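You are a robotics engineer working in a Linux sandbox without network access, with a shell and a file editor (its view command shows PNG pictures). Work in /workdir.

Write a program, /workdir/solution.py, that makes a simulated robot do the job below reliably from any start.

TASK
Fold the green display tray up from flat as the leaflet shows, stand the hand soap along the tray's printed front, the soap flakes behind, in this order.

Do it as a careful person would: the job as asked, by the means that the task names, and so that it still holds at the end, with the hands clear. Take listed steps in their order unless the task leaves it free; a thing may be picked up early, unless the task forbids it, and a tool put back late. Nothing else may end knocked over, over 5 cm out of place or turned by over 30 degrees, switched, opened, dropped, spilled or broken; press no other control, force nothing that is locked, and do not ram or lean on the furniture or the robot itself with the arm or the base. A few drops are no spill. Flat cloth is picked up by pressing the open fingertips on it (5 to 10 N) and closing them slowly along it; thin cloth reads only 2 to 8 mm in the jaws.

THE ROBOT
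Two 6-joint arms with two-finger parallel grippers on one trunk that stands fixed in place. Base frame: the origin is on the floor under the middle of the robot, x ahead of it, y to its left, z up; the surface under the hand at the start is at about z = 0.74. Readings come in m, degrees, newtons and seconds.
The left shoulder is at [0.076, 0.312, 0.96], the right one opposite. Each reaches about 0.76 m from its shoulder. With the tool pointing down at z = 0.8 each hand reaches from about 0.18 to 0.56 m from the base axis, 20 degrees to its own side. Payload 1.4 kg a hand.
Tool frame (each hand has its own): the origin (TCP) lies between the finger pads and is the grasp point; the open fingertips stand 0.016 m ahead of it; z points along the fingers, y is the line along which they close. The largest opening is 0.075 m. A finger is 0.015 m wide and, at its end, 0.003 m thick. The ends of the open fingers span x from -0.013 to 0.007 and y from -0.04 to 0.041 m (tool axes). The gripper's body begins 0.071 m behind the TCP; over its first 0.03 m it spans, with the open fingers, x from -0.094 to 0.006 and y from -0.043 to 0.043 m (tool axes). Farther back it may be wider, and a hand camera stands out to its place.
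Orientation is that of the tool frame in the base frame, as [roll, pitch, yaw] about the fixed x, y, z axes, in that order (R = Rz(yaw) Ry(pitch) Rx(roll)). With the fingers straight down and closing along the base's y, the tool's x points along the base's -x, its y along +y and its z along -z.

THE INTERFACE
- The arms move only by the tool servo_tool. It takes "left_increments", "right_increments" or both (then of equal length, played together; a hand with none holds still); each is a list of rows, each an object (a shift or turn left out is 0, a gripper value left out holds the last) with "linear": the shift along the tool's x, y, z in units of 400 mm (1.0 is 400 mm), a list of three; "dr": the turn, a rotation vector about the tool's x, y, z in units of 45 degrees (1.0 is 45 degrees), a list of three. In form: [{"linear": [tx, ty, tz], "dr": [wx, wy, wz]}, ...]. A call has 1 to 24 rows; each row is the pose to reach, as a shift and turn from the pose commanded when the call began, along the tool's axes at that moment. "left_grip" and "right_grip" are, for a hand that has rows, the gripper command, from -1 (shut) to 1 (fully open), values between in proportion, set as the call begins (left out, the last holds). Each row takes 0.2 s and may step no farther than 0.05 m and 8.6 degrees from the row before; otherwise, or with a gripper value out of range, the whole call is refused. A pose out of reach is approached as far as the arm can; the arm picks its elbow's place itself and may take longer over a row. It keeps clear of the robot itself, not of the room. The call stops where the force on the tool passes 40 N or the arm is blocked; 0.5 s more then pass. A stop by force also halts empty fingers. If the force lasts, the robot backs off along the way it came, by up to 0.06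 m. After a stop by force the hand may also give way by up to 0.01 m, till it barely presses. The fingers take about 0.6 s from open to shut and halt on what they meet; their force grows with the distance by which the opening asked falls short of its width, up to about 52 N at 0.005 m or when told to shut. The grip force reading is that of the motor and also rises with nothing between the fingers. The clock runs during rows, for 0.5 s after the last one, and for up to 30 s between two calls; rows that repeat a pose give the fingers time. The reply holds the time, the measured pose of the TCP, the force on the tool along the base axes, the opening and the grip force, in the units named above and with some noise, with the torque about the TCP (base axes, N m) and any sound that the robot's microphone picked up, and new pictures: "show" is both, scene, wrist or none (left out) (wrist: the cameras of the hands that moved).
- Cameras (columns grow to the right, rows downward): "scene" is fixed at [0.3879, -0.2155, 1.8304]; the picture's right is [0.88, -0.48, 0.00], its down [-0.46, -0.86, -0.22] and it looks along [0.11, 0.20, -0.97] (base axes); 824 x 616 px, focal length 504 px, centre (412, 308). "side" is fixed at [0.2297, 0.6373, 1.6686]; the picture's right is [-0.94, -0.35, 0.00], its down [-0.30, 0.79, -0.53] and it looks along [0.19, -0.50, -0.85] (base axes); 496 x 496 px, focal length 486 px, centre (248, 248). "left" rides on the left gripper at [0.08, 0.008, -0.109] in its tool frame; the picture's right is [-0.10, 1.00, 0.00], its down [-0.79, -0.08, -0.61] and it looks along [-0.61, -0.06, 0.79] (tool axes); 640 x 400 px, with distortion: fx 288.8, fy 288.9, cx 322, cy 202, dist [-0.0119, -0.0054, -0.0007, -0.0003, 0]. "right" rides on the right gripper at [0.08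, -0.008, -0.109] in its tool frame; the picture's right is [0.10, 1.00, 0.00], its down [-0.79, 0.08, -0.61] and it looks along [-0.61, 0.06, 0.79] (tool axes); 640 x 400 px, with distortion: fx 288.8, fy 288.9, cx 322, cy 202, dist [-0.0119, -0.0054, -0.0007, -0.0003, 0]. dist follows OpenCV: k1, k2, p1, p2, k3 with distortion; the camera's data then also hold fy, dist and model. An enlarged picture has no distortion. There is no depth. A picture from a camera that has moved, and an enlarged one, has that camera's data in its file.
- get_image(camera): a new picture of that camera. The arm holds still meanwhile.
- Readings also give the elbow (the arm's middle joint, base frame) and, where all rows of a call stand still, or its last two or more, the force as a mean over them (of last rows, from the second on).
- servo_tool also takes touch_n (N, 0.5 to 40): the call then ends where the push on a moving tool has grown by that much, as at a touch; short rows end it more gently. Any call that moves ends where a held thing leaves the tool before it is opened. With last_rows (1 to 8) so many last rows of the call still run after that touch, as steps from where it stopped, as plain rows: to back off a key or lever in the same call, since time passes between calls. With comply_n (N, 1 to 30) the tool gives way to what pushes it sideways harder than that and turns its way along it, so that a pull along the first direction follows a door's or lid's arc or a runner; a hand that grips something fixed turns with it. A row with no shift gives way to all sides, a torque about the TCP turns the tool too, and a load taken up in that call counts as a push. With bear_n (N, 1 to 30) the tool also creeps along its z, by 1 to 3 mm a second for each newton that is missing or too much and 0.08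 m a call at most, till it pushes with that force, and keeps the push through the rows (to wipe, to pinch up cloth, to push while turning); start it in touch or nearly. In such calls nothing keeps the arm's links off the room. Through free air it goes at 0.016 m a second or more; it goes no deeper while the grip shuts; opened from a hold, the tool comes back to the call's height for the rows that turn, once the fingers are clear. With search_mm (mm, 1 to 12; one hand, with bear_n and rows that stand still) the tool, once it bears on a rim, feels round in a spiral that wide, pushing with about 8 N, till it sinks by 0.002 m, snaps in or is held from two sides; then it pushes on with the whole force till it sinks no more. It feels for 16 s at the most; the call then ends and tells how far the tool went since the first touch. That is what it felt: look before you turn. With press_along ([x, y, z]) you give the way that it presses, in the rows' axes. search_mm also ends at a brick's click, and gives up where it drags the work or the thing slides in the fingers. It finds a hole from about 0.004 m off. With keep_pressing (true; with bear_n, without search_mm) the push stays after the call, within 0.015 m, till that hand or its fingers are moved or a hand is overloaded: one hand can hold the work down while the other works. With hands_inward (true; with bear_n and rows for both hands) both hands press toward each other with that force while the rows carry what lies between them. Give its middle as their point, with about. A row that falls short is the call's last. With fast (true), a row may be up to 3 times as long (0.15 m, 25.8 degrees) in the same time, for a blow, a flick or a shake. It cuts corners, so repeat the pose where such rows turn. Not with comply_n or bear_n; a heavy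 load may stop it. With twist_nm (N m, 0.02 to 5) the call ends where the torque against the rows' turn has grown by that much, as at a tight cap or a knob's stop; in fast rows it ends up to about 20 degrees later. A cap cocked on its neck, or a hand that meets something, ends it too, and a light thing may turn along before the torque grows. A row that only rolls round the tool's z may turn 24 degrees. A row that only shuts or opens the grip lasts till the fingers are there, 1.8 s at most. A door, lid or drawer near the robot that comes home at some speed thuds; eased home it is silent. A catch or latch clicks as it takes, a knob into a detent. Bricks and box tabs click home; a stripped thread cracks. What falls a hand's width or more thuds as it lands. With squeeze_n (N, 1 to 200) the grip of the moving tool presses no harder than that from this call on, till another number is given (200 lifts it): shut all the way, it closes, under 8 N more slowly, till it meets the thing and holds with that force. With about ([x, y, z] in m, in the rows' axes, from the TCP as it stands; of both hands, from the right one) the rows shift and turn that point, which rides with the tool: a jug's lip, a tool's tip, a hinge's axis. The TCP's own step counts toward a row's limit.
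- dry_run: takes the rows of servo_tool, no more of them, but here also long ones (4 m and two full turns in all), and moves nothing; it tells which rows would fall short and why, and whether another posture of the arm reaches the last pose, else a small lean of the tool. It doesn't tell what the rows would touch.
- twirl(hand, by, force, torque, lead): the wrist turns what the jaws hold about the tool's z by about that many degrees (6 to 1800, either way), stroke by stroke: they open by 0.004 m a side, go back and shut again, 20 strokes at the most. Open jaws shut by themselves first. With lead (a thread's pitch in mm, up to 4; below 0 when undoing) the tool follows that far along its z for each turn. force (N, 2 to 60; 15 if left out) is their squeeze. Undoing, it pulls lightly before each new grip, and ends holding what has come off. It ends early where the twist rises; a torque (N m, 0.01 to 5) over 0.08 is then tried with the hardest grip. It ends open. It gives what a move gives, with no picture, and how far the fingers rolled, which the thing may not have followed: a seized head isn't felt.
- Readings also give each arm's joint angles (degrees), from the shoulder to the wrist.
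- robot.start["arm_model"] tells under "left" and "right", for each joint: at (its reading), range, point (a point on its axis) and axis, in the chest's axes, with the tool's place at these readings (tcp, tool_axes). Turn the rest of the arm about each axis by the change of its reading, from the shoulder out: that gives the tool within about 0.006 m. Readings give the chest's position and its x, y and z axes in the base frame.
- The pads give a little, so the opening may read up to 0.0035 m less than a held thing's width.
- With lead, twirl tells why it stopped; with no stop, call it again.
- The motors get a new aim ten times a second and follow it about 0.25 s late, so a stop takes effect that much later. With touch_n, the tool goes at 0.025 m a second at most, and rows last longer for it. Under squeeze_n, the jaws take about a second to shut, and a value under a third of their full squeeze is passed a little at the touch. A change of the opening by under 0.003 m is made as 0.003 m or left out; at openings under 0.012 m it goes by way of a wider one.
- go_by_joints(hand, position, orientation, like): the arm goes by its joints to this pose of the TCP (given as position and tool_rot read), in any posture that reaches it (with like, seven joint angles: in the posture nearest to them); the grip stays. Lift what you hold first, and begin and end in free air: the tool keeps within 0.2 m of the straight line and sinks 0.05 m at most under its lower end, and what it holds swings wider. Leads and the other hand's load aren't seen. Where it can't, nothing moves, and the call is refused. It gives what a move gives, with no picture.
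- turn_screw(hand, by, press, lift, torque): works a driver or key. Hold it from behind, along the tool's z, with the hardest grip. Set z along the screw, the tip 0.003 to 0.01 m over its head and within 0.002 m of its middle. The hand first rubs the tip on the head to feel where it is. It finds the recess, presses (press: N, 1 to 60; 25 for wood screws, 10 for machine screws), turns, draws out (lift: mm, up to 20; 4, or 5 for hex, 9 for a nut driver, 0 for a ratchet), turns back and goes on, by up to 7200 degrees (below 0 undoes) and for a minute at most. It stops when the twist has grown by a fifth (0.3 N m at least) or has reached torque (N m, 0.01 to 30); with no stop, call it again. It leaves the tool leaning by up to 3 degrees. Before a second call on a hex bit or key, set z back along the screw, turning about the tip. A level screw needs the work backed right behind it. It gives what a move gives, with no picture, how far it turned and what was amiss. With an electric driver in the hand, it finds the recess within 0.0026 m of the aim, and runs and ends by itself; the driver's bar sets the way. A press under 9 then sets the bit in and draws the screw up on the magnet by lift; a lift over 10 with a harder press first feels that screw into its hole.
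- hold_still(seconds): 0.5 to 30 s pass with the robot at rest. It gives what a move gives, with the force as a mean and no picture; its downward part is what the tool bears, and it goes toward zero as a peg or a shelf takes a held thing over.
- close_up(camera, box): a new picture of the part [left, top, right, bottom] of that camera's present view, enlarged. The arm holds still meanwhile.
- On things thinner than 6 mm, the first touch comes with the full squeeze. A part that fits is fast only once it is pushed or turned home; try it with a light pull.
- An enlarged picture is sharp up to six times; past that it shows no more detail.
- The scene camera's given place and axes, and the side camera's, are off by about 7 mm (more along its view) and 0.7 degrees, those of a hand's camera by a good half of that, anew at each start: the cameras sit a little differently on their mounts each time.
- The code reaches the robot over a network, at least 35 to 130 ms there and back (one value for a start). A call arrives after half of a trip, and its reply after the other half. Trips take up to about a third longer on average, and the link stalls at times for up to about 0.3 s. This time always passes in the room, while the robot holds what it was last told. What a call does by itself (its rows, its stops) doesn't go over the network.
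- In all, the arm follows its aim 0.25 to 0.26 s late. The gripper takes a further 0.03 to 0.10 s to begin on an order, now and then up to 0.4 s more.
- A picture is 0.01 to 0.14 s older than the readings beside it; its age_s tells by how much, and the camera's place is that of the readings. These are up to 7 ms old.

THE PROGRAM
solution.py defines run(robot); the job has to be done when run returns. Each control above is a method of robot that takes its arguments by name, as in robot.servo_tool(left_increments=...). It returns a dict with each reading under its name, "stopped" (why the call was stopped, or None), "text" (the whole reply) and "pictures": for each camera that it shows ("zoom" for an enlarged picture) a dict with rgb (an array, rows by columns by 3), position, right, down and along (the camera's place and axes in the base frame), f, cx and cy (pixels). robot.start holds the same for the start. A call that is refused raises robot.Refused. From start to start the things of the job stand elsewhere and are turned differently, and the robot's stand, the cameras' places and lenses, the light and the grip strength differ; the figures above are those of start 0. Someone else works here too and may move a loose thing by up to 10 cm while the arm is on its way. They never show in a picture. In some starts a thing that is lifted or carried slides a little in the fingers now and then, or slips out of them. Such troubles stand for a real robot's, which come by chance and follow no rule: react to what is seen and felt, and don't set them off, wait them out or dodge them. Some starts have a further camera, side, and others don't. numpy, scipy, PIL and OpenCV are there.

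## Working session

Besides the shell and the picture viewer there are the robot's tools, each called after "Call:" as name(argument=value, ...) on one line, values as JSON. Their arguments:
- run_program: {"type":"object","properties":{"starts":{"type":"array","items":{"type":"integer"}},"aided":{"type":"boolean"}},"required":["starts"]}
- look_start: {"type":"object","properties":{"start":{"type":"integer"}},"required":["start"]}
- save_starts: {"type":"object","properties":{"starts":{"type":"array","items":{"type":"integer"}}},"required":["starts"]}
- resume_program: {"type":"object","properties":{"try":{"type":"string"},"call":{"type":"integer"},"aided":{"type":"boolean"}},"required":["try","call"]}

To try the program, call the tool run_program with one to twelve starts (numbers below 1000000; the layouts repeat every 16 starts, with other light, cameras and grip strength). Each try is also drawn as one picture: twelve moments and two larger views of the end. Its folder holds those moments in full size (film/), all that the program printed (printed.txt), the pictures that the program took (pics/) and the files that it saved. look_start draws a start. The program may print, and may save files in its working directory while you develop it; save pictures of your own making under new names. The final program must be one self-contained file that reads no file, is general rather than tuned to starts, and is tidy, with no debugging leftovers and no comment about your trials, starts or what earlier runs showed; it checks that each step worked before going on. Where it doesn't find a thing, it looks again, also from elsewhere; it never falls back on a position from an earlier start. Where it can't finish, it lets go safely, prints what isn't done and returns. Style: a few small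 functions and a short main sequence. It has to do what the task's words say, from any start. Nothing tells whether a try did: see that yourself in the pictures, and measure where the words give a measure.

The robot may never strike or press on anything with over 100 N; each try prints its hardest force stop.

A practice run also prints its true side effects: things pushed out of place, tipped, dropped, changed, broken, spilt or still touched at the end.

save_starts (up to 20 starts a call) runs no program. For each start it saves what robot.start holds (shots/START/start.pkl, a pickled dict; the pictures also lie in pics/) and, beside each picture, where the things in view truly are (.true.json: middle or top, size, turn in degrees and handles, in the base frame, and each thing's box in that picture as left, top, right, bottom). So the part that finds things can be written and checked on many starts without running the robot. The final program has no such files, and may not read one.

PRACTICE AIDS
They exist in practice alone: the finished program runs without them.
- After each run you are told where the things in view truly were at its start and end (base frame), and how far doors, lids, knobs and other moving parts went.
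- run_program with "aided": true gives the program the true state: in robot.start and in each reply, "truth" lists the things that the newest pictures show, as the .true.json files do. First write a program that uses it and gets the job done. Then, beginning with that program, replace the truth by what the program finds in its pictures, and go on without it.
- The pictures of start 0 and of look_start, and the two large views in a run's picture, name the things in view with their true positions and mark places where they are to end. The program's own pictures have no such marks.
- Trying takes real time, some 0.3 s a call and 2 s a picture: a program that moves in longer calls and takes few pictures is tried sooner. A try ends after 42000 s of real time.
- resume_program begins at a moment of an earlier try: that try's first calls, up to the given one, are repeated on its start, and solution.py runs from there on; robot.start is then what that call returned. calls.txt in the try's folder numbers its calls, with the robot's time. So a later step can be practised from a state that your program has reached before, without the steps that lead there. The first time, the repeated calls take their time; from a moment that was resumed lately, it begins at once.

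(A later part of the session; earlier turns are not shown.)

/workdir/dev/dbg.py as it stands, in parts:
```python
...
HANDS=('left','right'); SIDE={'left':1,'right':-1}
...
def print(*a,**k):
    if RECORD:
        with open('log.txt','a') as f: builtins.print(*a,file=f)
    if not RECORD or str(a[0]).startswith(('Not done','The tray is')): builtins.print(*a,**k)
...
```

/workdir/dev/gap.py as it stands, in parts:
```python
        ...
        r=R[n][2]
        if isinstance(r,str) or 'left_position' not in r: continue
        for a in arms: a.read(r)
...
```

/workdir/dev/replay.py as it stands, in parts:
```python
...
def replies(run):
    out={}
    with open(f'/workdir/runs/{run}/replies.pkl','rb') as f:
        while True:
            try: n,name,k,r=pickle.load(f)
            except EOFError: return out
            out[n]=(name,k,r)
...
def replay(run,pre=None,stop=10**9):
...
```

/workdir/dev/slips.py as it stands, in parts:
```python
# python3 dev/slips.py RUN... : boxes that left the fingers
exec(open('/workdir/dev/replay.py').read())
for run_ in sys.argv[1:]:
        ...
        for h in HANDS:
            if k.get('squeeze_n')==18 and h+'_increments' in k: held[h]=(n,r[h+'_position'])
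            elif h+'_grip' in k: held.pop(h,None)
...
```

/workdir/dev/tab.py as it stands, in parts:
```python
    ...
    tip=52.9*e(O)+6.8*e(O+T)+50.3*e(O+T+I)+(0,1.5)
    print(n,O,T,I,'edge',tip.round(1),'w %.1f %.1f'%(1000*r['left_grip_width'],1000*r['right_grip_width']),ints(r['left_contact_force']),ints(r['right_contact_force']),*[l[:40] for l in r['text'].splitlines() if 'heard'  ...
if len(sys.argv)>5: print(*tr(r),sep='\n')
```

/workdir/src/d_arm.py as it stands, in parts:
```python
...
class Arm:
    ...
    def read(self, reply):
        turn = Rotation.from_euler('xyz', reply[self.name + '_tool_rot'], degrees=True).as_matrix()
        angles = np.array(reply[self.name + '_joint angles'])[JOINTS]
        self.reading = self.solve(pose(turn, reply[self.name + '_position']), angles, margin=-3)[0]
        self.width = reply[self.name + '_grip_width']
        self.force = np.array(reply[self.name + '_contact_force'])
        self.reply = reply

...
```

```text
truly, at the start (base frame, m): green display tray middle [0.355, 0.002, 0.741], turned 105.0 degrees; hand soap box middle [0.447, 0.439, 0.78], turned -80.0 degrees; hand soap box middle [0.263, 0.311, 0.78], turned 17.0 degrees; hand soap box middle [0.411, 0.234, 0.78], turned 113.0 degrees; soap flakes box middle [0.563, -0.036, 0.802], turned 62.0 degrees; soap flakes box middle [0.333, -0.319, 0.802], turned -144.0 degrees; green display tray right inner wall middle [0.306, 0.19, 0.741], turned to 0.0 degrees (shut 90.0, open 0.0); green display tray right wall top middle [0.313, 0.162, 0.741], turned to 0.0 degrees (shut 90.0, open 0.0); green display tray right outer wall middle [0.321, 0.133, 0.741], turned to 0.0 degrees (shut 90.0, open 0.0); green display tray right front ear middle [0.405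, 0.152, 0.741], turned to 0.0 degrees (shut 90.0, open 0.0); green display tray right back ear middle [0.238, 0.108, 0.741], turned to 0.0 degrees (shut 90.0, open 0.0); green display tray front wall middle [0.44, 0.025, 0.741], turned to 0.0 degrees (shut 90.0, open 0.0); green display tray back wall middle [0.27, -0.02, 0.741], turned to 0.0 degrees (shut 90.0, open 0.0); green display tray left inner wall middle [0.405, -0.186, 0.741], turned to 0.0 degrees (shut 90.0, open 0.0); green display tray left wall top middle [0.397, -0.157, 0.741], turned to 0.0 degrees (shut 90.0, open 0.0); green display tray left back ear middle [0.305, -0.148, 0.741], turned to 0.0 degrees (shut 90.0, open 0.0)
truly, at the end (base frame, m): green display tray middle [0.379, -0.014, 0.741], turned 86.0 degrees; hand soap box middle [0.406, -0.083, 0.783], turned 86.0 degrees; hand soap box middle [0.412, -0.019, 0.783], turned -93.0 degrees; hand soap box middle [0.415, 0.048, 0.783], turned 86.0 degrees; soap flakes box middle [0.35, -0.063, 0.805], turned 87.0 degrees; soap flakes box middle [0.356, 0.037, 0.805], turned -94.0 degrees; green display tray right wall top middle [0.386, 0.091, 0.794], turned to 89.5 degrees (shut 90.0, open 0.0); green display tray left wall top middle [0.371, -0.119, 0.794], turned to 93.6 degrees (shut 90.0, open 0.0); green display tray right back ear middle [0.351, 0.094, 0.767], turned to 89.5 degrees (shut 90.0, open 0.0); green display tray right outer wall middle [0.386, 0.095, 0.768], turned to 89.5 degrees (shut 90.0, open 0.0); green display tray left outer wall middle [0.371, -0.122, 0.768], turned to 89.5 degrees (shut 90.0, open 0.0); green display tray right inner wall middle [0.386, 0.087, 0.768], turned to 89.7 degrees (shut 90.0, open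 0.0); green display tray left back ear middle [0.337, -0.116, 0.767], turned to 89.5 degrees (shut 90.0, open 0.0); green display tray left inner wall middle [0.372, -0.115, 0.768], turned to 85.6 degrees (shut 90.0, open 0.0); green display tray left front ear middle [0.406, -0.121, 0.767], turned to 89.5 degrees (shut 90.0, open 0.0); green display tray right front ear middle [0.42, 0.089, 0.767], turned to 89.5 degrees (shut 90.0, open 0.0)
truly, parts that move: green display tray right inner wall turns from 90 (shut) to 0 (open) degrees: 0 at the start, 0 to 120.3 on the way, 89.7 at the end; green display tray right wall top turns from 90 (shut) to 0 (open) degrees: 0 at the start, -1.6 to 90.9 on the way, 89.5 at the end; green display tray right outer wall turns from 90 (shut) to 0 (open) degrees: 0 at the start, -0.1 to 91 on the way, 89.5 at the end; green display tray right front ear turns from 90 (shut) to 0 (open) degrees: 0 at the start, -8.2 to 172 on the way, 89.5 at the end; green display tray right back ear turns from 90 (shut) to 0 (open) degrees: 0 at the start, -5.4 to 166 on the way, 89.5 at the end; green display tray front wall turns from 90 (shut) to 0 (open) degrees: 0 at the start, 0 to 140.3 on the way, 89.4 at the end; green display tray back wall turns from 90 (shut) to 0 (open) degrees: 0 at the start, 0 to 138.5 on the way, 89.8 at the end; green display tray left inner wall turns from 90 (shut) to 0 (open) degrees: 0 at the start, -0.2 to 108.6 on the way, 85.6 at the end
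The tray is folded and filled.

start 78: the program ran to its end; ended at 2086 s after 896 calls; force stops 0; side effects: none; picture: runs/097_start78/film.png
truly, at the start (base frame, m): green display tray middle [0.359, 0.011, 0.741], turned -83.0 degrees; hand soap box middle [0.284, 0.316, 0.78], turned 111.0 degrees; hand soap box middle [0.41, 0.311, 0.78], turned 145.0 degrees; hand soap box middle [0.567, 0.06, 0.78], turned -123.0 degrees; soap flakes box middle [0.417, -0.349, 0.802], turned 19.0 degrees; soap flakes box middle [0.512, -0.206, 0.802], turned -102.0 degrees; green display tray right front ear middle [0.29, -0.131, 0.741], turned to 0.0 degrees (shut 90.0, open 0.0); green display tray left outer wall middle [0.341, 0.145, 0.741], turned to 0.0 degrees (shut 90.0, open 0.0); green display tray left wall top middle [0.337, 0.175, 0.741], turned to 0.0 degrees (shut 90.0, open 0.0); green display tray right outer wall middle [0.376, -0.123, 0.741], turned to 0.0 degrees (shut 90.0, open 0.0); green display tray left front ear middle [0.256, 0.131, 0.741], turned to 0.0 degrees (shut 90.0, open 0.0); green display tray right wall top middle [0.38, -0.152, 0.741], turned to 0.0 degrees (shut 90.0, open 0.0); green display tray left inner wall middle [0.334, 0.204, 0.741], turned to 0.0 degrees (shut 90.0, open 0.0); green display tray right inner wall middle [0.384, -0.181, 0.741], turned to 0.0 degrees (shut 90.0, open 0.0); green display tray left back ear middle [0.428, 0.153, 0.741], turned to 0.0 degrees (shut 90.0, open 0.0); green display tray front wall middle [0.271, 0.0, 0.741], turned to 0.0 degrees (shut 90.0, open 0.0)
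truly, at the end (base frame, m): green display tray middle [0.393, -0.007, 0.741], turned -90.0 degrees; hand soap box middle [0.359, 0.058, 0.783], turned -90.0 degrees; hand soap box middle [0.36, -0.011, 0.783], turned 89.0 degrees; hand soap box middle [0.361, -0.075, 0.783], turned -90.0 degrees; soap flakes box middle [0.42, 0.045, 0.805], turned 89.0 degrees; soap flakes box middle [0.423, -0.053, 0.805], turned -92.0 degrees; green display tray right wall top middle [0.393, -0.112, 0.794], turned to 95.0 degrees (shut 90.0, open 0.0); green display tray left wall top middle [0.393, 0.099, 0.795], turned to 88.6 degrees (shut 90.0, open 0.0); green display tray right front ear middle [0.358, -0.112, 0.767], turned to 89.5 degrees (shut 90.0, open 0.0); green display tray right outer wall middle [0.393, -0.115, 0.768], turned to 89.5 degrees (shut 90.0, open 0.0); green display tray right inner wall middle [0.393, -0.108, 0.768], turned to 84.2 degrees (shut 90.0, open 0.0); green display tray left outer wall middle [0.393, 0.102, 0.768], turned to 89.5 degrees (shut 90.0, open 0.0); green display tray left front ear middle [0.358, 0.099, 0.767], turned to 89.5 degrees (shut 90.0, open 0.0); green display tray right back ear middle [0.427, -0.112, 0.767], turned to 89.5 degrees (shut 90.0, open 0.0); green display tray left inner wall middle [0.393, 0.095, 0.769], turned to 90.6 degrees (shut 90.0, open 0.0); green display tray left back ear middle [0.427, 0.099, 0.767], turned to 89.5 degrees (shut 90.0, open 0.0)
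truly, parts that move: green display tray right front ear turns from 90 (shut) to 0 (open) degrees: 0 at the start, -2.9 to 172 on the way, 89.5 at the end; green display tray left outer wall turns from 90 (shut) to 0 (open) degrees: 0 at the start, -0.1 to 90.5 on the way, 89.5 at the end; green display tray left wall top turns from 90 (shut) to 0 (open) degrees: 0 at the start, -1.3 to 90.2 on the way, 88.6 at the end; green display tray right outer wall turns from 90 (shut) to 0 (open) degrees: 0 at the start, -0.1 to 89.5 on the way, 89.5 at the end; green display tray left front ear turns from 90 (shut) to 0 (open) degrees: 0 at the start, -2.9 to 172 on the way, 89.5 at the end; green display tray right wall top turns from 90 (shut) to 0 (open) degrees: 0 at the start, 0 to 98.2 on the way, 95 at the end; green display tray left inner wall turns from 90 (shut) to 0 (open) degrees: 0 at the start, 0 to 121.4 on the way, 90.6 at the end; green display tray right inner wall turns from 90 (shut) to 0 (open) degrees: 0 at the start, 0 to 88.7 on the way, 84.2 at the end
The tray is folded and filled.

start 52: the program ran to its end; ended at 1876 s after 862 calls; force stops 0; side effects: none; picture: runs/097_start52/film.png
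truly, at the start (base frame, m): green display tray middle [0.468, 0.003, 0.741], turned -97.0 degrees; hand soap box middle [0.301, 0.236, 0.78], turned 67.0 degrees; hand soap box middle [0.482, 0.288, 0.78], turned 35.0 degrees; hand soap box middle [0.284, 0.132, 0.78], turned 69.0 degrees; soap flakes box middle [0.365, -0.47, 0.802], turned -25.0 degrees; soap flakes box middle [0.481, -0.441, 0.802], turned -108.0 degrees; green display tray left inner wall middle [0.493, 0.195, 0.741], turned to 0.0 degrees (shut 90.0, open 0.0); green display tray left front ear middle [0.399, 0.145, 0.741], turned to 0.0 degrees (shut 90.0, open 0.0); green display tray left wall top middle [0.489, 0.166, 0.741], turned to 0.0 degrees (shut 90.0, open 0.0); green display tray right inner wall middle [0.443, -0.19, 0.741], turned to 0.0 degrees (shut 90.0, open 0.0); green display tray left outer wall middle [0.485, 0.137, 0.741], turned to 0.0 degrees (shut 90.0, open 0.0); green display tray right wall top middle [0.446, -0.161, 0.741], turned to 0.0 degrees (shut 90.0, open 0.0)
truly, at the end (base frame, m): green display tray middle [0.376, -0.015, 0.741], turned -92.0 degrees; hand soap box middle [0.342, -0.082, 0.783], turned -92.0 degrees; hand soap box middle [0.345, 0.05, 0.783], turned -92.0 degrees; hand soap box middle [0.342, -0.017, 0.783], turned -92.0 degrees; soap flakes box middle [0.4, -0.063, 0.805], turned 88.0 degrees; soap flakes box middle [0.406, 0.032, 0.805], turned -93.0 degrees; green display tray right wall top middle [0.373, -0.12, 0.795], turned to 88.9 degrees (shut 90.0, open 0.0); green display tray left wall top middle [0.379, 0.09, 0.795], turned to 87.9 degrees (shut 90.0, open 0.0); green display tray right front ear middle [0.339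, -0.119, 0.767], turned to 89.5 degrees (shut 90.0, open 0.0); green display tray right outer wall middle [0.373, -0.123, 0.768], turned to 89.5 degrees (shut 90.0, open 0.0); green display tray right inner wall middle [0.373, -0.116, 0.768], turned to 90.3 degrees (shut 90.0, open 0.0); green display tray right back ear middle [0.408, -0.121, 0.767], turned to 89.5 degrees (shut 90.0, open 0.0); green display tray left front ear middle [0.345, 0.091, 0.767], turned to 89.5 degrees (shut 90.0, open 0.0); green display tray left outer wall middle [0.379, 0.094, 0.768], turned to 89.5 degrees (shut 90.0, open 0.0); green display tray left inner wall middle [0.379, 0.086, 0.769], turned to 91.3 degrees (shut 90.0, open 0.0); green display tray left back ear middle [0.414, 0.089, 0.767], turned to 89.5 degrees (shut 90.0, open 0.0)
truly, parts that move: green display tray left inner wall turns from 90 (shut) to 0 (open) degrees: 0 at the start, -0.1 to 120.9 on the way, 91.3 at the end; green display tray left front ear turns from 90 (shut) to 0 (open) degrees: 0 at the start, -4.2 to 172 on the way, 89.5 at the end; green display tray left wall top turns from 90 (shut) to 0 (open) degrees: 0 at the start, -2.2 to 89.4 on the way, 87.9 at the end; green display tray right inner wall turns from 90 (shut) to 0 (open) degrees: 0 at the start, -0.1 to 134.5 on the way, 90.3 at the end; green display tray left outer wall turns from 90 (shut) to 0 (open) degrees: 0 at the start, -0.1 to 90.5 on the way, 89.5 at the end; green display tray right wall top turns from 90 (shut) to 0 (open) degrees: 0 at the start, 0 to 90.2 on the way, 88.9 at the end; green display tray left back ear turns from 90 (shut) to 0 (open) degrees: 0 at the start, -8.2 to 172 on the way, 89.5 at the end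; green display tray front wall turns from 90 (shut) to 0 (open) degrees: 0 at the start, 0 to 137.7 on the way, 89.7 at the end
The tray is folded and filled.

start 54: the program ran to its end; ended at 1519 s after 671 calls; force stops 1, the hardest at 40 N; side effects: none; picture: runs/097_start54/film.png
truly, at the start (base frame, m): green display tray middle [0.416, 0.005, 0.741], turned 102.0 degrees; hand soap box middle [0.399, 0.408, 0.78], turned -163.0 degrees; hand soap box middle [0.348, 0.308, 0.78], turned -81.0 degrees; hand soap box middle [0.601, 0.106, 0.78], turned 93.0 degrees; soap flakes box middle [0.311, -0.308, 0.802], turned -142.0 degrees; soap flakes box middle [0.439, -0.339, 0.802], turned 2.0 degrees; green display tray left back ear middle [0.358, -0.142, 0.741], turned to 0.0 degrees (shut 90.0, open 0.0); green display tray back wall middle [0.33, -0.013, 0.741], turned to 0.0 degrees (shut 90.0, open 0.0); green display tray left outer wall middle [0.444, -0.127, 0.741], turned to 0.0 degrees (shut 90.0, open 0.0); green display tray left wall top middle [0.45, -0.156, 0.741], turned to 0.0 degrees (shut 90.0, open 0.0); green display tray left inner wall middle [0.455, -0.185, 0.741], turned to 0.0 degrees (shut 90.0, open 0.0); green display tray left front ear middle [0.528, -0.107, 0.741], turned to 0.0 degrees (shut 90.0, open 0.0); green display tray right back ear middle [0.305, 0.117, 0.741], turned to 0.0 degrees (shut 90.0, open 0.0); green display tray front wall middle [0.503, 0.023, 0.741], turned to 0.0 degrees (shut 90.0, open 0.0); green display tray right outer wall middle [0.389, 0.137, 0.741], turned to 0.0 degrees (shut 90.0, open 0.0); green display tray right inner wall middle [0.377, 0.195, 0.741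], turned to 0.0 degrees (shut 90.0, open 0.0)
truly, at the end (base frame, m): green display tray middle [0.381, 0.014, 0.741], turned 92.0 degrees; hand soap box middle [0.447, 0.515, 0.78], turned -151.0 degrees; hand soap box middle [0.32, 0.523, 0.78], turned -139.0 degrees; hand soap box middle [0.385, 0.613, 0.78], turned 44.0 degrees; soap flakes box middle [0.327, -0.539, 0.802], turned 138.0 degrees; soap flakes box middle [0.457, -0.512, 0.802], turned -28.0 degrees; green display tray back wall middle [0.319, 0.011, 0.768], turned to 87.8 degrees (shut 90.0, open 0.0); green display tray right wall top middle [0.378, 0.119, 0.795], turned to 89.6 degrees (shut 90.0, open 0.0); green display tray left back ear middle [0.349, -0.095, 0.768], turned to 84.6 degrees (shut 90.0, open 0.0); green display tray left front ear middle [0.42, -0.092, 0.768], turned to 85.8 degrees (shut 90.0, open 0.0); green display tray right inner wall middle [0.378, 0.115, 0.769], turned to 89.7 degrees (shut 90.0, open 0.0); green display tray left outer wall middle [0.385, -0.121, 0.742], turned to 0.2 degrees (shut 90.0, open 0.0); green display tray left wall top middle [0.386, -0.151, 0.742], turned to -1.5 degrees (shut 90.0, open 0.0); green display tray right back ear middle [0.342, 0.117, 0.768], turned to 89.5 degrees (shut 90.0, open 0.0); green display tray front wall middle [0.444, 0.016, 0.768], turned to 87.8 degrees (shut 90.0, open 0.0); green display tray left inner wall middle [0.387, -0.18, 0.747], turned to 13.5 degrees (shut 90.0, open 0.0)
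truly, parts that move: green display tray left back ear turns from 90 (shut) to 0 (open) degrees: 0 at the start, -3.8 to 168 on the way, 84.6 at the end; green display tray back wall turns from 90 (shut) to 0 (open) degrees: 0 at the start, 0 to 137.5 on the way, 87.8 at the end; green display tray left outer wall turns from 90 (shut) to 0 (open) degrees: 0 at the start, -0.3 to 0.4 on the way, 0.2 at the end; green display tray left wall top turns from 90 (shut) to 0 (open) degrees: 0 at the start, -2.4 to 0.5 on the way, -1.5 at the end; green display tray left inner wall turns from 90 (shut) to 0 (open) degrees: 0 at the start, 0 to 17.7 on the way, 13.5 at the end; green display tray left front ear turns from 90 (shut) to 0 (open) degrees: 0 at the start, -7.7 to 171 on the way, 85.8 at the end; green display tray right back ear turns from 90 (shut) to 0 (open) degrees: 0 at the start, -3.8 to 165.8 on the way, 89.5 at the end; green display tray front wall turns from 90 (shut) to 0 (open) degrees: 0 at the start, 0 to 140.1 on the way, 87.8 at the end
Not done: roll the right end over; press the right end home; stand soap box 1 in the tray; stand soap box 2 in the tray; stand soap box 3 in the tray; stand flakes box 1 in the tray; stand flakes box 2 in the tray
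```

```bash
cd /workdir && rm -rf runs/*/pics; cat dev/lg.sh; tail -n 45 runs/097_start54/log.txt | cut -c1-260; grep -c Trouble runs/097*/log.txt; grep -h Trouble runs/097*/log.txt | sort | uniq -c
```

```text
#!/bin/bash
# lg.sh RUN : anomalies only
awk '/^\[/{n=$1} /^==/{s=$0} /Trouble|SHORT|tracked|there|lock|calibr/ || (/^STOP/ && !/left the tool/) || (/^  pk/ && $4<0.8) {print n, substr($0,1,130)} /^==/{c[$0]++} END{for(k in c) if(c[k]>1) printf "%s x%d; ", substr(k,4),c[k]; print ""}' /workdir/runs/$1/log.txt
  pk 520 r 1.00 tip 0,0,0 T 0,0,0
[529] 1280s 0.388,-0.002,-1 err 4,-1,0.1 W+79/80 W-82/82 E++88/85 E-+87/84 O+50/50 T+28/12 I+51/68 E+-86/85 E--87/85
== roll the left end over
  pk 540 r 0.98 tip 1,0,1 T -2,2,0
STOP stopped in row 3 (right hand): the held thing left the tool; the commanded pose is now the measured one
  pinch [ 4.  3. 13.] 0.0165
STOP stopped in row 2 (right hand): the held thing left the tool; the commanded pose is now the measured one
  lock 16 8.2 2
[588] 1401s 0.384,-0.002,-0 err 3,-1,-0.1 W+87/88 W-88/87 E++89/90 E-+89/90 O+90/89 T+90/88 I+90/91 E+-86/85 E--87/85
== press the left end home
  pk 596 l 0.92 tip 1,-1,0 T 0,-1,0
[603] 1418s 0.384,-0.002,-0 err 3,-1,-0.1 W+87/88 W-88/88 E++89/90 E-+89/90 O+90/89 T+90/90 I+90/90 E+-86/85 E--87/85
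== roll the right end over
  pk 613 l 0.95 tip 1,0,0 T -1,0,0
STOP stopped in row 23 (left hand): the force on the tool passed its limit at 40 N (the readings are from after the
Trouble: stopped in row 23 (left hand): the force on the tool passed its limit at 40 N (the readings are from after the stop); the commanded pose is now the measured one
STOP stopped in row 2 (left hand): the arm was blocked (arm near the other arm); the commanded pose is now the meas
Trouble: stopped in row 2 (left hand): the arm was blocked (arm near the other arm); the commanded pose is now the measured one
SHORT left ['rm can: row 1 (row 1: the arm would meet the other arm; short by 0.034 m and 2.0 degrees)']
Trouble: the left arm fell short of a pose
SHORT right ['arm can: row 1 (row 1: the arm would meet the other arm; short by 0.025 m and 3.0 degrees)']
Trouble: the right arm fell short of a pose
SHORT left ['rm can: row 1 (row 1: the arm would meet the other arm; short by 0.036 m and 2.0 degrees)']
Trouble: the left arm fell short of a pose
SHORT right ['arm can: row 2 (row 2: the arm would meet the other arm; short by 0.021 m and 3.0 degrees)']
Trouble: the right arm fell short of a pose
SHORT left ['rm can: row 1 (row 1: the arm would meet the other arm; short by 0.038 m and 3.0 degrees)']
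Trouble: the left arm fell short of a pose
SHORT right ['arm can: row 1 (row 1: the arm would meet the other arm; short by 0.025 m and 4.0 degrees)']
Trouble: the right arm fell short of a pose
SHORT left ['rm can: row 1 (row 1: the arm would meet the other arm; short by 0.038 m and 2.0 degrees)']
Trouble: the left arm fell short of a pose
SHORT left ['rm can: row 1 (row 1: the arm would meet the other arm; short by 0.038 m and 3.0 degrees)']
Trouble: the left arm fell short of a pose
SHORT right ['arm can: row 1 (row 1: the arm would meet the other arm; short by 0.024 m and 3.0 degrees)']
Trouble: the right arm fell short of a pose
SHORT left ['rm can: row 1 (row 1: the arm would meet the other arm; short by 0.039 m and 3.0 degrees)']
Trouble: the left arm fell short of a pose
SHORT right ['arm can: row 1 (row 1: the arm would meet the other arm; short by 0.024 m and 4.0 degrees)']
Trouble: the right arm fell short of a pose
SHORT left ['rm can: row 1 (row 1: the arm would meet the other arm; short by 0.037 m and 3.0 degrees)']
Trouble: the left arm fell short of a pose
SHORT right ['arm can: row 1 (row 1: the arm would meet the other arm; short by 0.024 m and 4.0 degrees)']
Trouble: the right arm fell short of a pose
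Not done: roll the right end over; press the right end home; stand soap box 1 in the tray; stand soap box 2 in the tray; stand soap box 3 in the tray; stand flakes box 1 in the tray; stand flakes box 2 in the tray
runs/097_start52/log.txt:1
runs/097_start54/log.txt:17
runs/097_start62/log.txt:2
runs/097_start64/log.txt:0
runs/097_start65/log.txt:2
runs/097_start66/log.txt:0
runs/097_start68/log.txt:2
runs/097_start69/log.txt:5
runs/097_start70/log.txt:1
runs/097_start72/log.txt:2
runs/097_start74/log.txt:1
runs/097_start78/log.txt:1
      2 Trouble: a box caught on the way into the tray
      1 Trouble: a box was not gripped squarely
      4 Trouble: a wall was not gripped
      1 Trouble: an ear was missed
      4 Trouble: an end was not tucked in
      1 Trouble: stopped in row 15 (left hand): the held thing left the tool; the commanded pose is now the measured one
      1 Trouble: stopped in row 2 (left hand): the arm was blocked (arm near the other arm); the commanded pose is now the measured one
      1 Trouble: stopped in row 23 (left hand): the force on the tool passed its limit at 40 N (the readings are from after the stop); the commanded pose is now the measured one
      1 Trouble: stopped in row 6 (right hand): the held thing left the tool; the commanded pose is now the measured one
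      7 Trouble: the left arm fell short of a pose
      6 Trouble: the right arm fell short of a pose
      4 Trouble: the soap is not where it was
      1 Trouble: the tray is not where it was
```

```bash
cd /workdir && cat dev/replay.py | head -50; ls runs/097_start54 | grep -v '^c' ; tail -n 70 runs/097_start54/calls.txt | cut -c1-200
```

```text
# usage: exec this, then w=replay('062_start9',141,stop=200)
exec(open('/workdir/dev/off.py').read())
RECORD=False
class Stop(Exception): pass
def replies(run):
    out={}
    with open(f'/workdir/runs/{run}/replies.pkl','rb') as f:
        while True:
            try: n,name,k,r=pickle.load(f)
            except EOFError: return out
            out[n]=(name,k,r)
def picture_data(run,n,R=None):
    r=(R or replies(run))[n][2]; p=dict(next(iter(r['pictures'].values()))); p['rgb']=cv2.imread(f'/workdir/runs/{run}/c%03d.png'%n)[...,::-1]; return p
class Replayer:
    class Refused(Exception): pass
    def __init__(s,run,n,stop):
        s.run,s.n,s.stop,s.R=run,n,stop,replies(run); p=f'/workdir/runs/{run}/start.pkl'
        s.start=pickle.load(open(p,'rb')) if os.path.exists(p) else None
    def __getattr__(s,name):
        def call(**k):
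            s.n+=1
            if s.n>s.stop or s.n not in s.R: raise Stop(s.n)
            nm,k0,r=s.R[s.n]
            if nm!=name: raise Stop(f'diverged at {s.n}: {name} for {nm}')
            if isinstance(r,str): raise s.Refused(r)
            r=dict(r)
            if r['pictures']: r['pictures']={c:picture_data(s.run,s.n,s.R) for c in r['pictures']}
            return r
        return call
def replay(run,pre=None,stop=10**9):
    global WORLD
    rb=Replayer(run,pre or 0,stop)
    try:
        if pre: WORLD=restore(rb,f'{run}/pre{pre}'); work(WORLD)
        else:
            WORLD=World(Counted(rb))
            for a in WORLD.arms.values(): a.get_in_step()
            any(attempt(WORLD,explore) for _ in range(4)); work(WORLD)
    except Stop as e: print('stop',e)
    return WORLD
def show(run,n,p,things,reach=3):
    return draw(p,dict(pic=picture_data(run,n)),things,reach)
film
film.png
log.txt
pre158.pkl
pre180.pkl
pre203.pkl
pre221.pkl
pre245.pkl
pre266.pkl
pre288.pkl
pre309.pkl
pre329.pkl
pre351.pkl
pre361.pkl
pre37.pkl
pre378.pkl
pre408.pkl
pre436.pkl
pre462.pkl
pre509.pkl
pre529.pkl
pre588.pkl
pre603.pkl
pre632.pkl
pre651.pkl
pre66.pkl
printed.txt
replies.pkl
solution.py
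start.pkl
602 1417.5 s servo_tool
603 1420.1 s servo_tool
604 1424.1 s servo_tool
605 1427.2 s servo_tool
606 1427.3 s get_image
607 1427.4 s get_image
608 1427.8 s get_image
609 1433.3 s servo_tool
610 1435.7 s servo_tool
611 1441.7 s servo_tool
612 1442.5 s servo_tool
613 1442.5 s get_image
614 1444.3 s servo_tool
615 1445.1 s servo_tool
616 1445.9 s servo_tool
617 1446.6 s servo_tool
618 1448.8 s servo_tool
619 1454.2 s servo_tool
620 1455.0 s servo_tool
621 1456.2 s servo_tool
622 1456.9 s servo_tool
623 1458.7 s servo_tool
624 1460.8 s servo_tool
625 1462.8 s servo_tool
626 1469.3 s servo_tool
627 1475.0 s servo_tool
628 1476.6 s servo_tool
629 1478.0 s servo_tool
630 1480.0 s servo_tool
631 1481.3 s servo_tool
632 1483.3 s servo_tool
633 1484.2 s servo_tool
634 1485.4 s servo_tool
635 1486.2 s servo_tool
636 1486.9 s go_by_joints
637 1488.3 s servo_tool
638 1489.1 s servo_tool
639 1489.8 s go_by_joints
640 1491.0 s servo_tool
641 1491.8 s servo_tool
642 1492.5 s go_by_joints
643 1493.7 s servo_tool
644 1494.7 s servo_tool
645 1495.5 s go_by_joints
646 1496.7 s servo_tool
647 1497.4 s servo_tool
648 1498.2 s go_by_joints
649 1499.4 s servo_tool
650 1500.2 s servo_tool
651 1500.9 s go_by_joints
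652 1501.7 s servo_tool
653 1502.5 s go_by_joints
654 1503.7 s servo_tool
655 1504.5 s servo_tool
656 1505.2 s go_by_joints
657 1506.4 s servo_tool
658 1507.2 s servo_tool
659 1508.0 s go_by_joints
660 1509.1 s servo_tool
661 1509.9 s servo_tool
662 1510.7 s go_by_joints
663 1511.9 s servo_tool
664 1512.7 s servo_tool
665 1513.4 s go_by_joints
666 1514.6 s servo_tool
667 1515.4 s servo_tool
668 1516.1 s go_by_joints
669 1517.3 s servo_tool
670 1518.1 s servo_tool
671 1518.8 s go_by_joints
```

View /workdir/runs/097_start54/film.png

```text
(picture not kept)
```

```bash
cd /workdir && cat > /tmp/a.py <<'E'
exec(open('/workdir/dev/replay.py').read())
R=replies('097_start54')
for n in range(614,642):
    name,k,r=R[n]
    if isinstance(r,str): print(n,r); continue
    print(n,name[:5],[ (h[0],len(k[h+'_increments'])) for h in HANDS if h+'_increments' in k],'L',np.round(r['left_position'],3),np.round(r['left_tool_rot']),np.round(r['left_contact_force']),'R',np.round(r['right_position'],3),np.round(r['right_tool_rot']),np.round(r['right_contact_force']),str(r['stopped'])[:60])
for n in (626,627,633): print(R[n][2]['text'][:900]); print()
E
python3 /tmp/a.py
```

```text
614 servo [('l', 5)] L [0.36  0.015 0.772] [-154.    1.  176.] [ 0. -0.  2.] R [ 0.139 -0.603  0.979] [179.  -0. 105.] [-2.  6. -2.] None
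615 servo [('l', 1)] L [0.358 0.017 0.771] [-154.    1.  176.] [ 5. -4. -3.] R [ 0.14  -0.603  0.979] [179.  -0. 105.] [-2.  6. -3.] None
616 servo [('l', 1)] L [0.36  0.016 0.774] [-154.    1.  176.] [-1.  0. -4.] R [ 0.14  -0.603  0.979] [179.  -0. 105.] [-1.  6. -2.] None
617 servo [('l', 1)] L [0.363 0.015 0.776] [-154.    2.  176.] [ 5. -4. -2.] R [ 0.14  -0.603  0.979] [179.  -0. 105.] [-2.  5. -2.] None
618 servo [('l', 8)] L [0.36  0.019 0.756] [-155.    1.  176.] [-2. -1. 21.] R [ 0.14  -0.603  0.979] [179.  -0. 105.] [-2.  5. -2.] None
619 servo [('r', 24)] L [0.36  0.019 0.756] [-155.    1.  176.] [-2. -0. 21.] R [ 0.368 -0.192  0.802] [ 180.   -2. -179.] [0. 0. 2.] None
620 servo [('r', 1)] L [0.36  0.019 0.756] [-155.    1.  176.] [-3. -1. 21.] R [ 0.374 -0.19   0.801] [ 179.   -1. -179.] [0. 0. 2.] None
621 servo [('r', 3)] L [0.36  0.019 0.756] [-155.    1.  176.] [-2. -1. 21.] R [ 0.374 -0.197  0.773] [ 177.   -0. -179.] [-1.  0.  2.] None
622 servo [('r', 1)] L [0.36  0.019 0.756] [-155.    1.  176.] [-2. -0. 22.] R [ 0.375 -0.196  0.773] [ 177.   -0. -179.] [-6. -1.  1.] None
623 servo [('r', 6)] L [0.36  0.019 0.756] [-155.    1.  176.] [-2. -0. 20.] R [ 0.374 -0.197  0.757] [ 177.   -1. -179.] [2. 1. 9.] None
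624 servo [('r', 5)] L [0.36  0.019 0.756] [-155.    1.  176.] [-2. -0. 20.] R [ 0.374 -0.192  0.758] [ 178.   -2. -179.] [-4. -4.  6.] None
625 servo [('r', 7)] L [0.36  0.019 0.756] [-155.    1.  176.] [-1. -1. 21.] R [ 0.373 -0.192  0.756] [ 178.   -2. -179.] [-3. -7. 27.] None
626 servo [('r', 6)] L [0.36  0.019 0.756] [-155.    1.  176.] [-1.  0. 20.] R [ 0.373 -0.192  0.756] [ 178.   -2. -179.] [-1. -7. 27.] None
627 servo [('r', 23)] L [0.362 0.014 0.762] [-153.    2.  176.] [-1. -0.  0.] R [ 0.374 -0.181  0.779] [-139.   -2.  179.] [1. 0. 0.] stopped in row 23 (left hand): the force on the tool passed 
628 servo [('l', 5)] L [0.362 0.019 0.757] [-155.    1.  177.] [-7. -1. 19.] R [ 0.375 -0.181  0.778] [-139.   -2.  179.] [2. 2. 1.] None
629 servo [('l', 4)] L [0.364 0.011 0.763] [-154.    2.  176.] [-4. -2.  5.] R [ 0.375 -0.181  0.778] [-139.   -2.  179.] [3. 2. 0.] None
630 servo [('l', 7)] L [0.363 0.031 0.845] [-154.    2.  177.] [-0. -1. -3.] R [ 0.375 -0.18   0.777] [-139.   -2.  179.] [ 2.  1. -0.] None
631 servo [('r', 3)] L [0.363 0.031 0.845] [-154.    1.  177.] [-1. -1. -3.] R [ 0.375 -0.182  0.78 ] [-139.   -2.  179.] [5. 3. 1.] None
632 servo [('r', 7)] L [0.363 0.031 0.845] [-154.    2.  177.] [-0. -0. -3.] R [ 0.375 -0.152  0.842] [-141.   -1.  179.] [ 6.  6. -2.] None
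633 servo [('l', 24)] L [0.36  0.033 0.85 ] [-155.    1.  177.] [0. 0. 1.] R [ 0.376 -0.153  0.843] [-141.   -1.  179.] [-0. -1.  0.] stopped in row 2 (left hand): the arm was blocked (arm near 
634 servo [('l', 3)] L [0.36  0.033 0.85 ] [-155.    1.  177.] [ 1. -0.  1.] R [ 0.376 -0.153  0.843] [-141.   -1.  179.] [ 0.  0. -0.] None
635 servo [('l', 7)] L [0.361 0.034 0.85 ] [-155.    1.  177.] [ 1. -1.  1.] R [ 0.376 -0.154  0.843] [-141.   -1.  179.] [-1. -0.  0.] None
636 go_by [] L [0.36  0.034 0.85 ] [-155.    1.  177.] [ 0. -0.  0.] R [ 0.376 -0.154  0.843] [-141.   -1.  179.] [ 0. -0. -1.] None
637 servo [('r', 3)] L [0.36  0.034 0.85 ] [-155.    1.  177.] [1. 1. 0.] R [ 0.376 -0.154  0.843] [-141.   -1.  179.] [ 3.  2. -1.] None
638 servo [('r', 7)] L [0.36  0.034 0.85 ] [-155.    1.  177.] [0. 0. 0.] R [ 0.376 -0.153  0.843] [-141.   -1.  179.] [-0. -0. -1.] None
639 go_by [] L [0.36  0.034 0.85 ] [-155.    1.  177.] [-0. -0. -0.] R [ 0.376 -0.154  0.843] [-141.   -1.  179.] [ 1. -0.  0.] None
640 servo [('l', 3)] L [0.36  0.034 0.85 ] [-155.    1.  177.] [-0. -0. -1.] R [ 0.376 -0.154  0.843] [-141.   -1.  179.] [-0. -1.  0.] None
641 servo [('l', 7)] L [0.36  0.034 0.85 ] [-155.    1.  177.] [ 0. -0.  1.] R [ 0.376 -0.154  0.843] [-141.   -1.  179.] [ 1. -0. -0.] None
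time_s: 1469.3
left_position: [0.36, 0.0189, 0.7563]
left_tool_rot: [-154.8, 1.3, 176.2]
left_contact_force: [-1.3, 0.0, 20.4]
left_mean force: [-2.1, -0.43, 20.63]
left_torque: [0.41, -0.67, 0.0]
left_grip_width: 0.0
left_gripper_force: 39.8
left_joint angles: [31.7, 43.9, 0.0, 102.5, 20.1, 68.5, 30.2]
left_elbow: [0.233, 0.1929, 1.15]
right_position: [0.3734, -0.1917, 0.7561]
right_tool_rot: [177.8, -1.8, -179.3]
right_contact_force: [-1.4, -6.7, 27.0]
right_mean force: [-0.82, -5.8, 27.25]
right_torque: [0.62, -0.18, -0.05]
right_grip_width: 0.0549
right_gripper_force: 15.9
right_joint angles: [15.8, 40.0, 0.0, 105.4, 35.8, 87.4, 15.0]
right_elbow: [0.243, -0.248, 1.162]
right joints allow a turn about the tool's z of: [100.0, -140.0]
chest position: [-0.0005, -0.0, 0.96]
chest axes: [[1.0, 0.0, 0.0007], [0.0, 1.0, 0.0], [-0.0007, 0.0, 1.0]]

time_s: 1475.0
left_position: [0.3618, 0.0137, 0.7616]
left_tool_rot: [-153.4, 1.8, 175.8]
left_contact_force: [-1.0, -0.1, 0.5]
left_torque: [-0.11, 0.0, -0.03]
left_grip_width: 0.0
left_gripper_force: 0.0
left_joint angles: [31.9, 43.4, 0.0, 102.3, 19.7, 67.5, 30.1]
left_elbow: [0.2312, 0.1941, 1.1519]
right_position: [0.3744, -0.1811, 0.7786]
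right_tool_rot: [-138.7, -2.4, 178.9]
right_contact_force: [1.2, 0.4, 0.5]
right_torque: [0.01, -0.06, 0.04]
right_grip_width: 0.0402
right_gripper_force: 0.0
right_joint angles: [31.9, 59.2, 0.0, 74.9, 73.0, 122.4, 40.2]
right_elbow: [0.2702, -0.1701, 1.095]
right joints allow a turn about the tool's z of: [70.0, -30.0]
chest position: [-0.0001, 0.0001, 0.96]
chest axes: [[1.0, 0.0001, 0.0], [-0.0001, 1.0, 0.0], [0.0, 0.0, 1.0]]
stops so far: 1, the hardest at 40 N
stopped in row 23 (left hand): the force on the tool passed its limit at 40 N (th

time_s: 1484.2
left_position: [0.36, 0.0331, 0.8497]
left_tool_rot: [-155.0, 0.6, 176.9]
left_contact_force: [0.4, 0.0, 1.4]
left_torque: [0.01, -0.02, 0.07]
left_grip_width: 0.0747
left_gripper_force: 0.1
left_joint angles: [29.9, 31.4, 0.0, 98.7, 37.5, 68.1, 29.1]
left_elbow: [0.1969, 0.2209, 1.1851]
right_position: [0.3756, -0.1534, 0.8427]
right_tool_rot: [-141.1, -1.2, 178.8]
right_contact_force: [-0.2, -0.9, 0.0]
right_torque: [-0.01, 0.0, -0.01]
right_grip_width: 0.0603
right_gripper_force: 0.0
right_joint angles: [34.5, 54.2, 0.0, 67.3, 84.5, 120.1, 42.4]
right_elbow: [0.2531, -0.1671, 1.1138]
left joints allow a turn about the tool's z of: [0.0, -90.0]
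chest position: [-0.0001, 0.0001, 0.96]
chest axes: [[1.0, 0.0, 0.0], [0.0, 1.0, 0.0], [0.0, 0.0, 1.0]]
stops so far: 2, the hardest at 40 N
stopped in row 2 (left hand): the arm was blocked (arm near the other arm); the commanded
```

```bash
cd /workdir && cat dev/stops.py; python3 dev/stops.py $(ls runs | grep -E '09[67]') 2>&1 | cut -c1-220 | head -40
```

```text
# python3 dev/stops.py RUN... : where force stops happened (call stack and the readings round them)
exec(open('/workdir/dev/replay.py').read())
import traceback,re
print_=builtins.print
def print(*a,**k): pass
_st=Arm.stopped
def stopped(self,steps,hold,options):
    if 'force' in self.reply['stopped']:
        S=[f for f in traceback.extract_stack() if f.filename=='<string>' and f.name not in('attempt','play','work','stopped','replay','glide','swing')]
        P=inv(WORLD.tray.T)@self.T; T=true_tray(WORLD)
        print_('  ',WORLD.robot.n,self.name,'>'.join(f'{f.name}:{f.lineno}' for f in S),self.reply['stopped'][11:18],'of',len(options[self.name+'_increments']),'tip',ints(1000*apply(P,TIP*Z)),'F',ints(self.force),'w %.0f'%(1000*self.width),'q',ints(self.q),state(WORLD)[:90]); raise Stop
    return _st(self,steps,hold,options)
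Arm.stopped=stopped
for run_ in sys.argv[1:]:
    R=replies(run_); pres=sorted(int(re.findall(r'pre(\d+)',f)[0]) for f in glob.glob(f'/workdir/runs/{run_}/pre*.pkl'))
    for n,(nm,k,r) in R.items():
        if isinstance(r,dict) and r.get('stopped') and 'force' in r['stopped']:
            print_(run_,n); replay(run_,max([p for p in pres if p<n] or [None]),n)
[ WARN:0@0.497] global loadsave.cpp:275 findDecoder imread_('/workdir/runs/096_start50/c126.png'): can't open/read file: check file path/integrity
096_start50 138
Traceback (most recent call last):
  File "/workdir/dev/stops.py", line 18, in <module>
    print_(run_,n); replay(run_,max([p for p in pres if p<n] or [None]),n)
                    ~~~~~~^^^^^^^^^^^^^^^^^^^^^^^^^^^^^^^^^^^^^^^^^^^^^^^^
  File "<string>", line 34, in replay
  File "<string>", line 79, in work
  File "<string>", line 79, in <genexpr>
  File "<string>", line 116, in attempt
  File "<string>", line 62, in attempt
  File "<string>", line 86, in survey
  File "<string>", line 300, in survey
  File "<string>", line 56, in snap
  File "<string>", line 237, in picture
  File "<string>", line 37, in call
  File "<string>", line 27, in call
  File "<string>", line 13, in picture_data
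TypeError: 'NoneType' object is not subscriptable
```

```bash
cd /workdir && cat > /tmp/a.py <<'E'
exec(open('/workdir/dev/replay.py').read())
import re
for run_ in sorted(os.listdir('runs')):
    R=replies(run_)
    for n,(name,k,r) in R.items():
        if isinstance(r,dict) and r.get('stopped') and ('force' in r['stopped'] or 'blocked' in r['stopped']) and (run_!='097_start54' or n<630):
            p=R[n-1][2]
            print(run_,n,[ (h[0],len(k[h+'_increments'])) for h in HANDS if h+'_increments' in k],r['stopped'][11:34],'L',np.round(r['left_position'],3),np.round(r['left_tool_rot']),np.round(p['left_contact_force']),'R',np.round(r['right_position'],3),np.round(r['right_tool_rot']),np.round(p['right_contact_force']))
E
python3 /tmp/a.py
```

```text
096_start50 138 [('r', 24)] row 19 (right hand): th L [0.145 0.61  0.977] [-179.    1. -102.] [-0. -5. -2.] R [ 0.286 -0.006  0.77 ] [ 150.    1. -132.] [-6.  4. 25.]
096_start50 284 [('r', 24)] row 13 (right hand): th L [0.145 0.61  0.977] [-179.    1. -102.] [-1. -5. -2.] R [ 0.416 -0.092  0.769] [-162.    0. -117.] [ 4. -2. 24.]
096_start51 395 [('r', 5)] row 1 (right hand): the L [0.14  0.618 0.977] [-179.    3. -105.] [-1. -4. -2.] R [ 0.415 -0.088  0.767] [-171.    4. -123.] [-2. -2. 15.]
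096_start55 626 [('r', 23)] row 23 (left hand): the L [0.369 0.026 0.764] [-152.   -1. -180.] [-2.  2. 20.] R [ 0.385 -0.167  0.772] [-141.   -2. -180.] [ 1. -5. 25.]
096_start57 140 [('l', 24)] row 23 (left hand): the L [0.294 0.057 0.772] [-146.   -2.   96.] [-8. -1. 29.] R [ 0.146 -0.61   0.978] [177.   1. 106.] [-1.  4. -2.]
096_start60 127 [('l', 24)] row 21 (left hand): the L [0.298 0.034 0.775] [-147.   -1.  106.] [-7.  0. 28.] R [ 0.145 -0.606  0.977] [178.  -0. 105.] [-2.  4. -1.]
097_start54 627 [('r', 23)] row 23 (left hand): the L [0.362 0.014 0.762] [-153.    2.  176.] [-1.  0. 20.] R [ 0.374 -0.181  0.779] [-139.   -2.  179.] [-1. -7. 27.]
```

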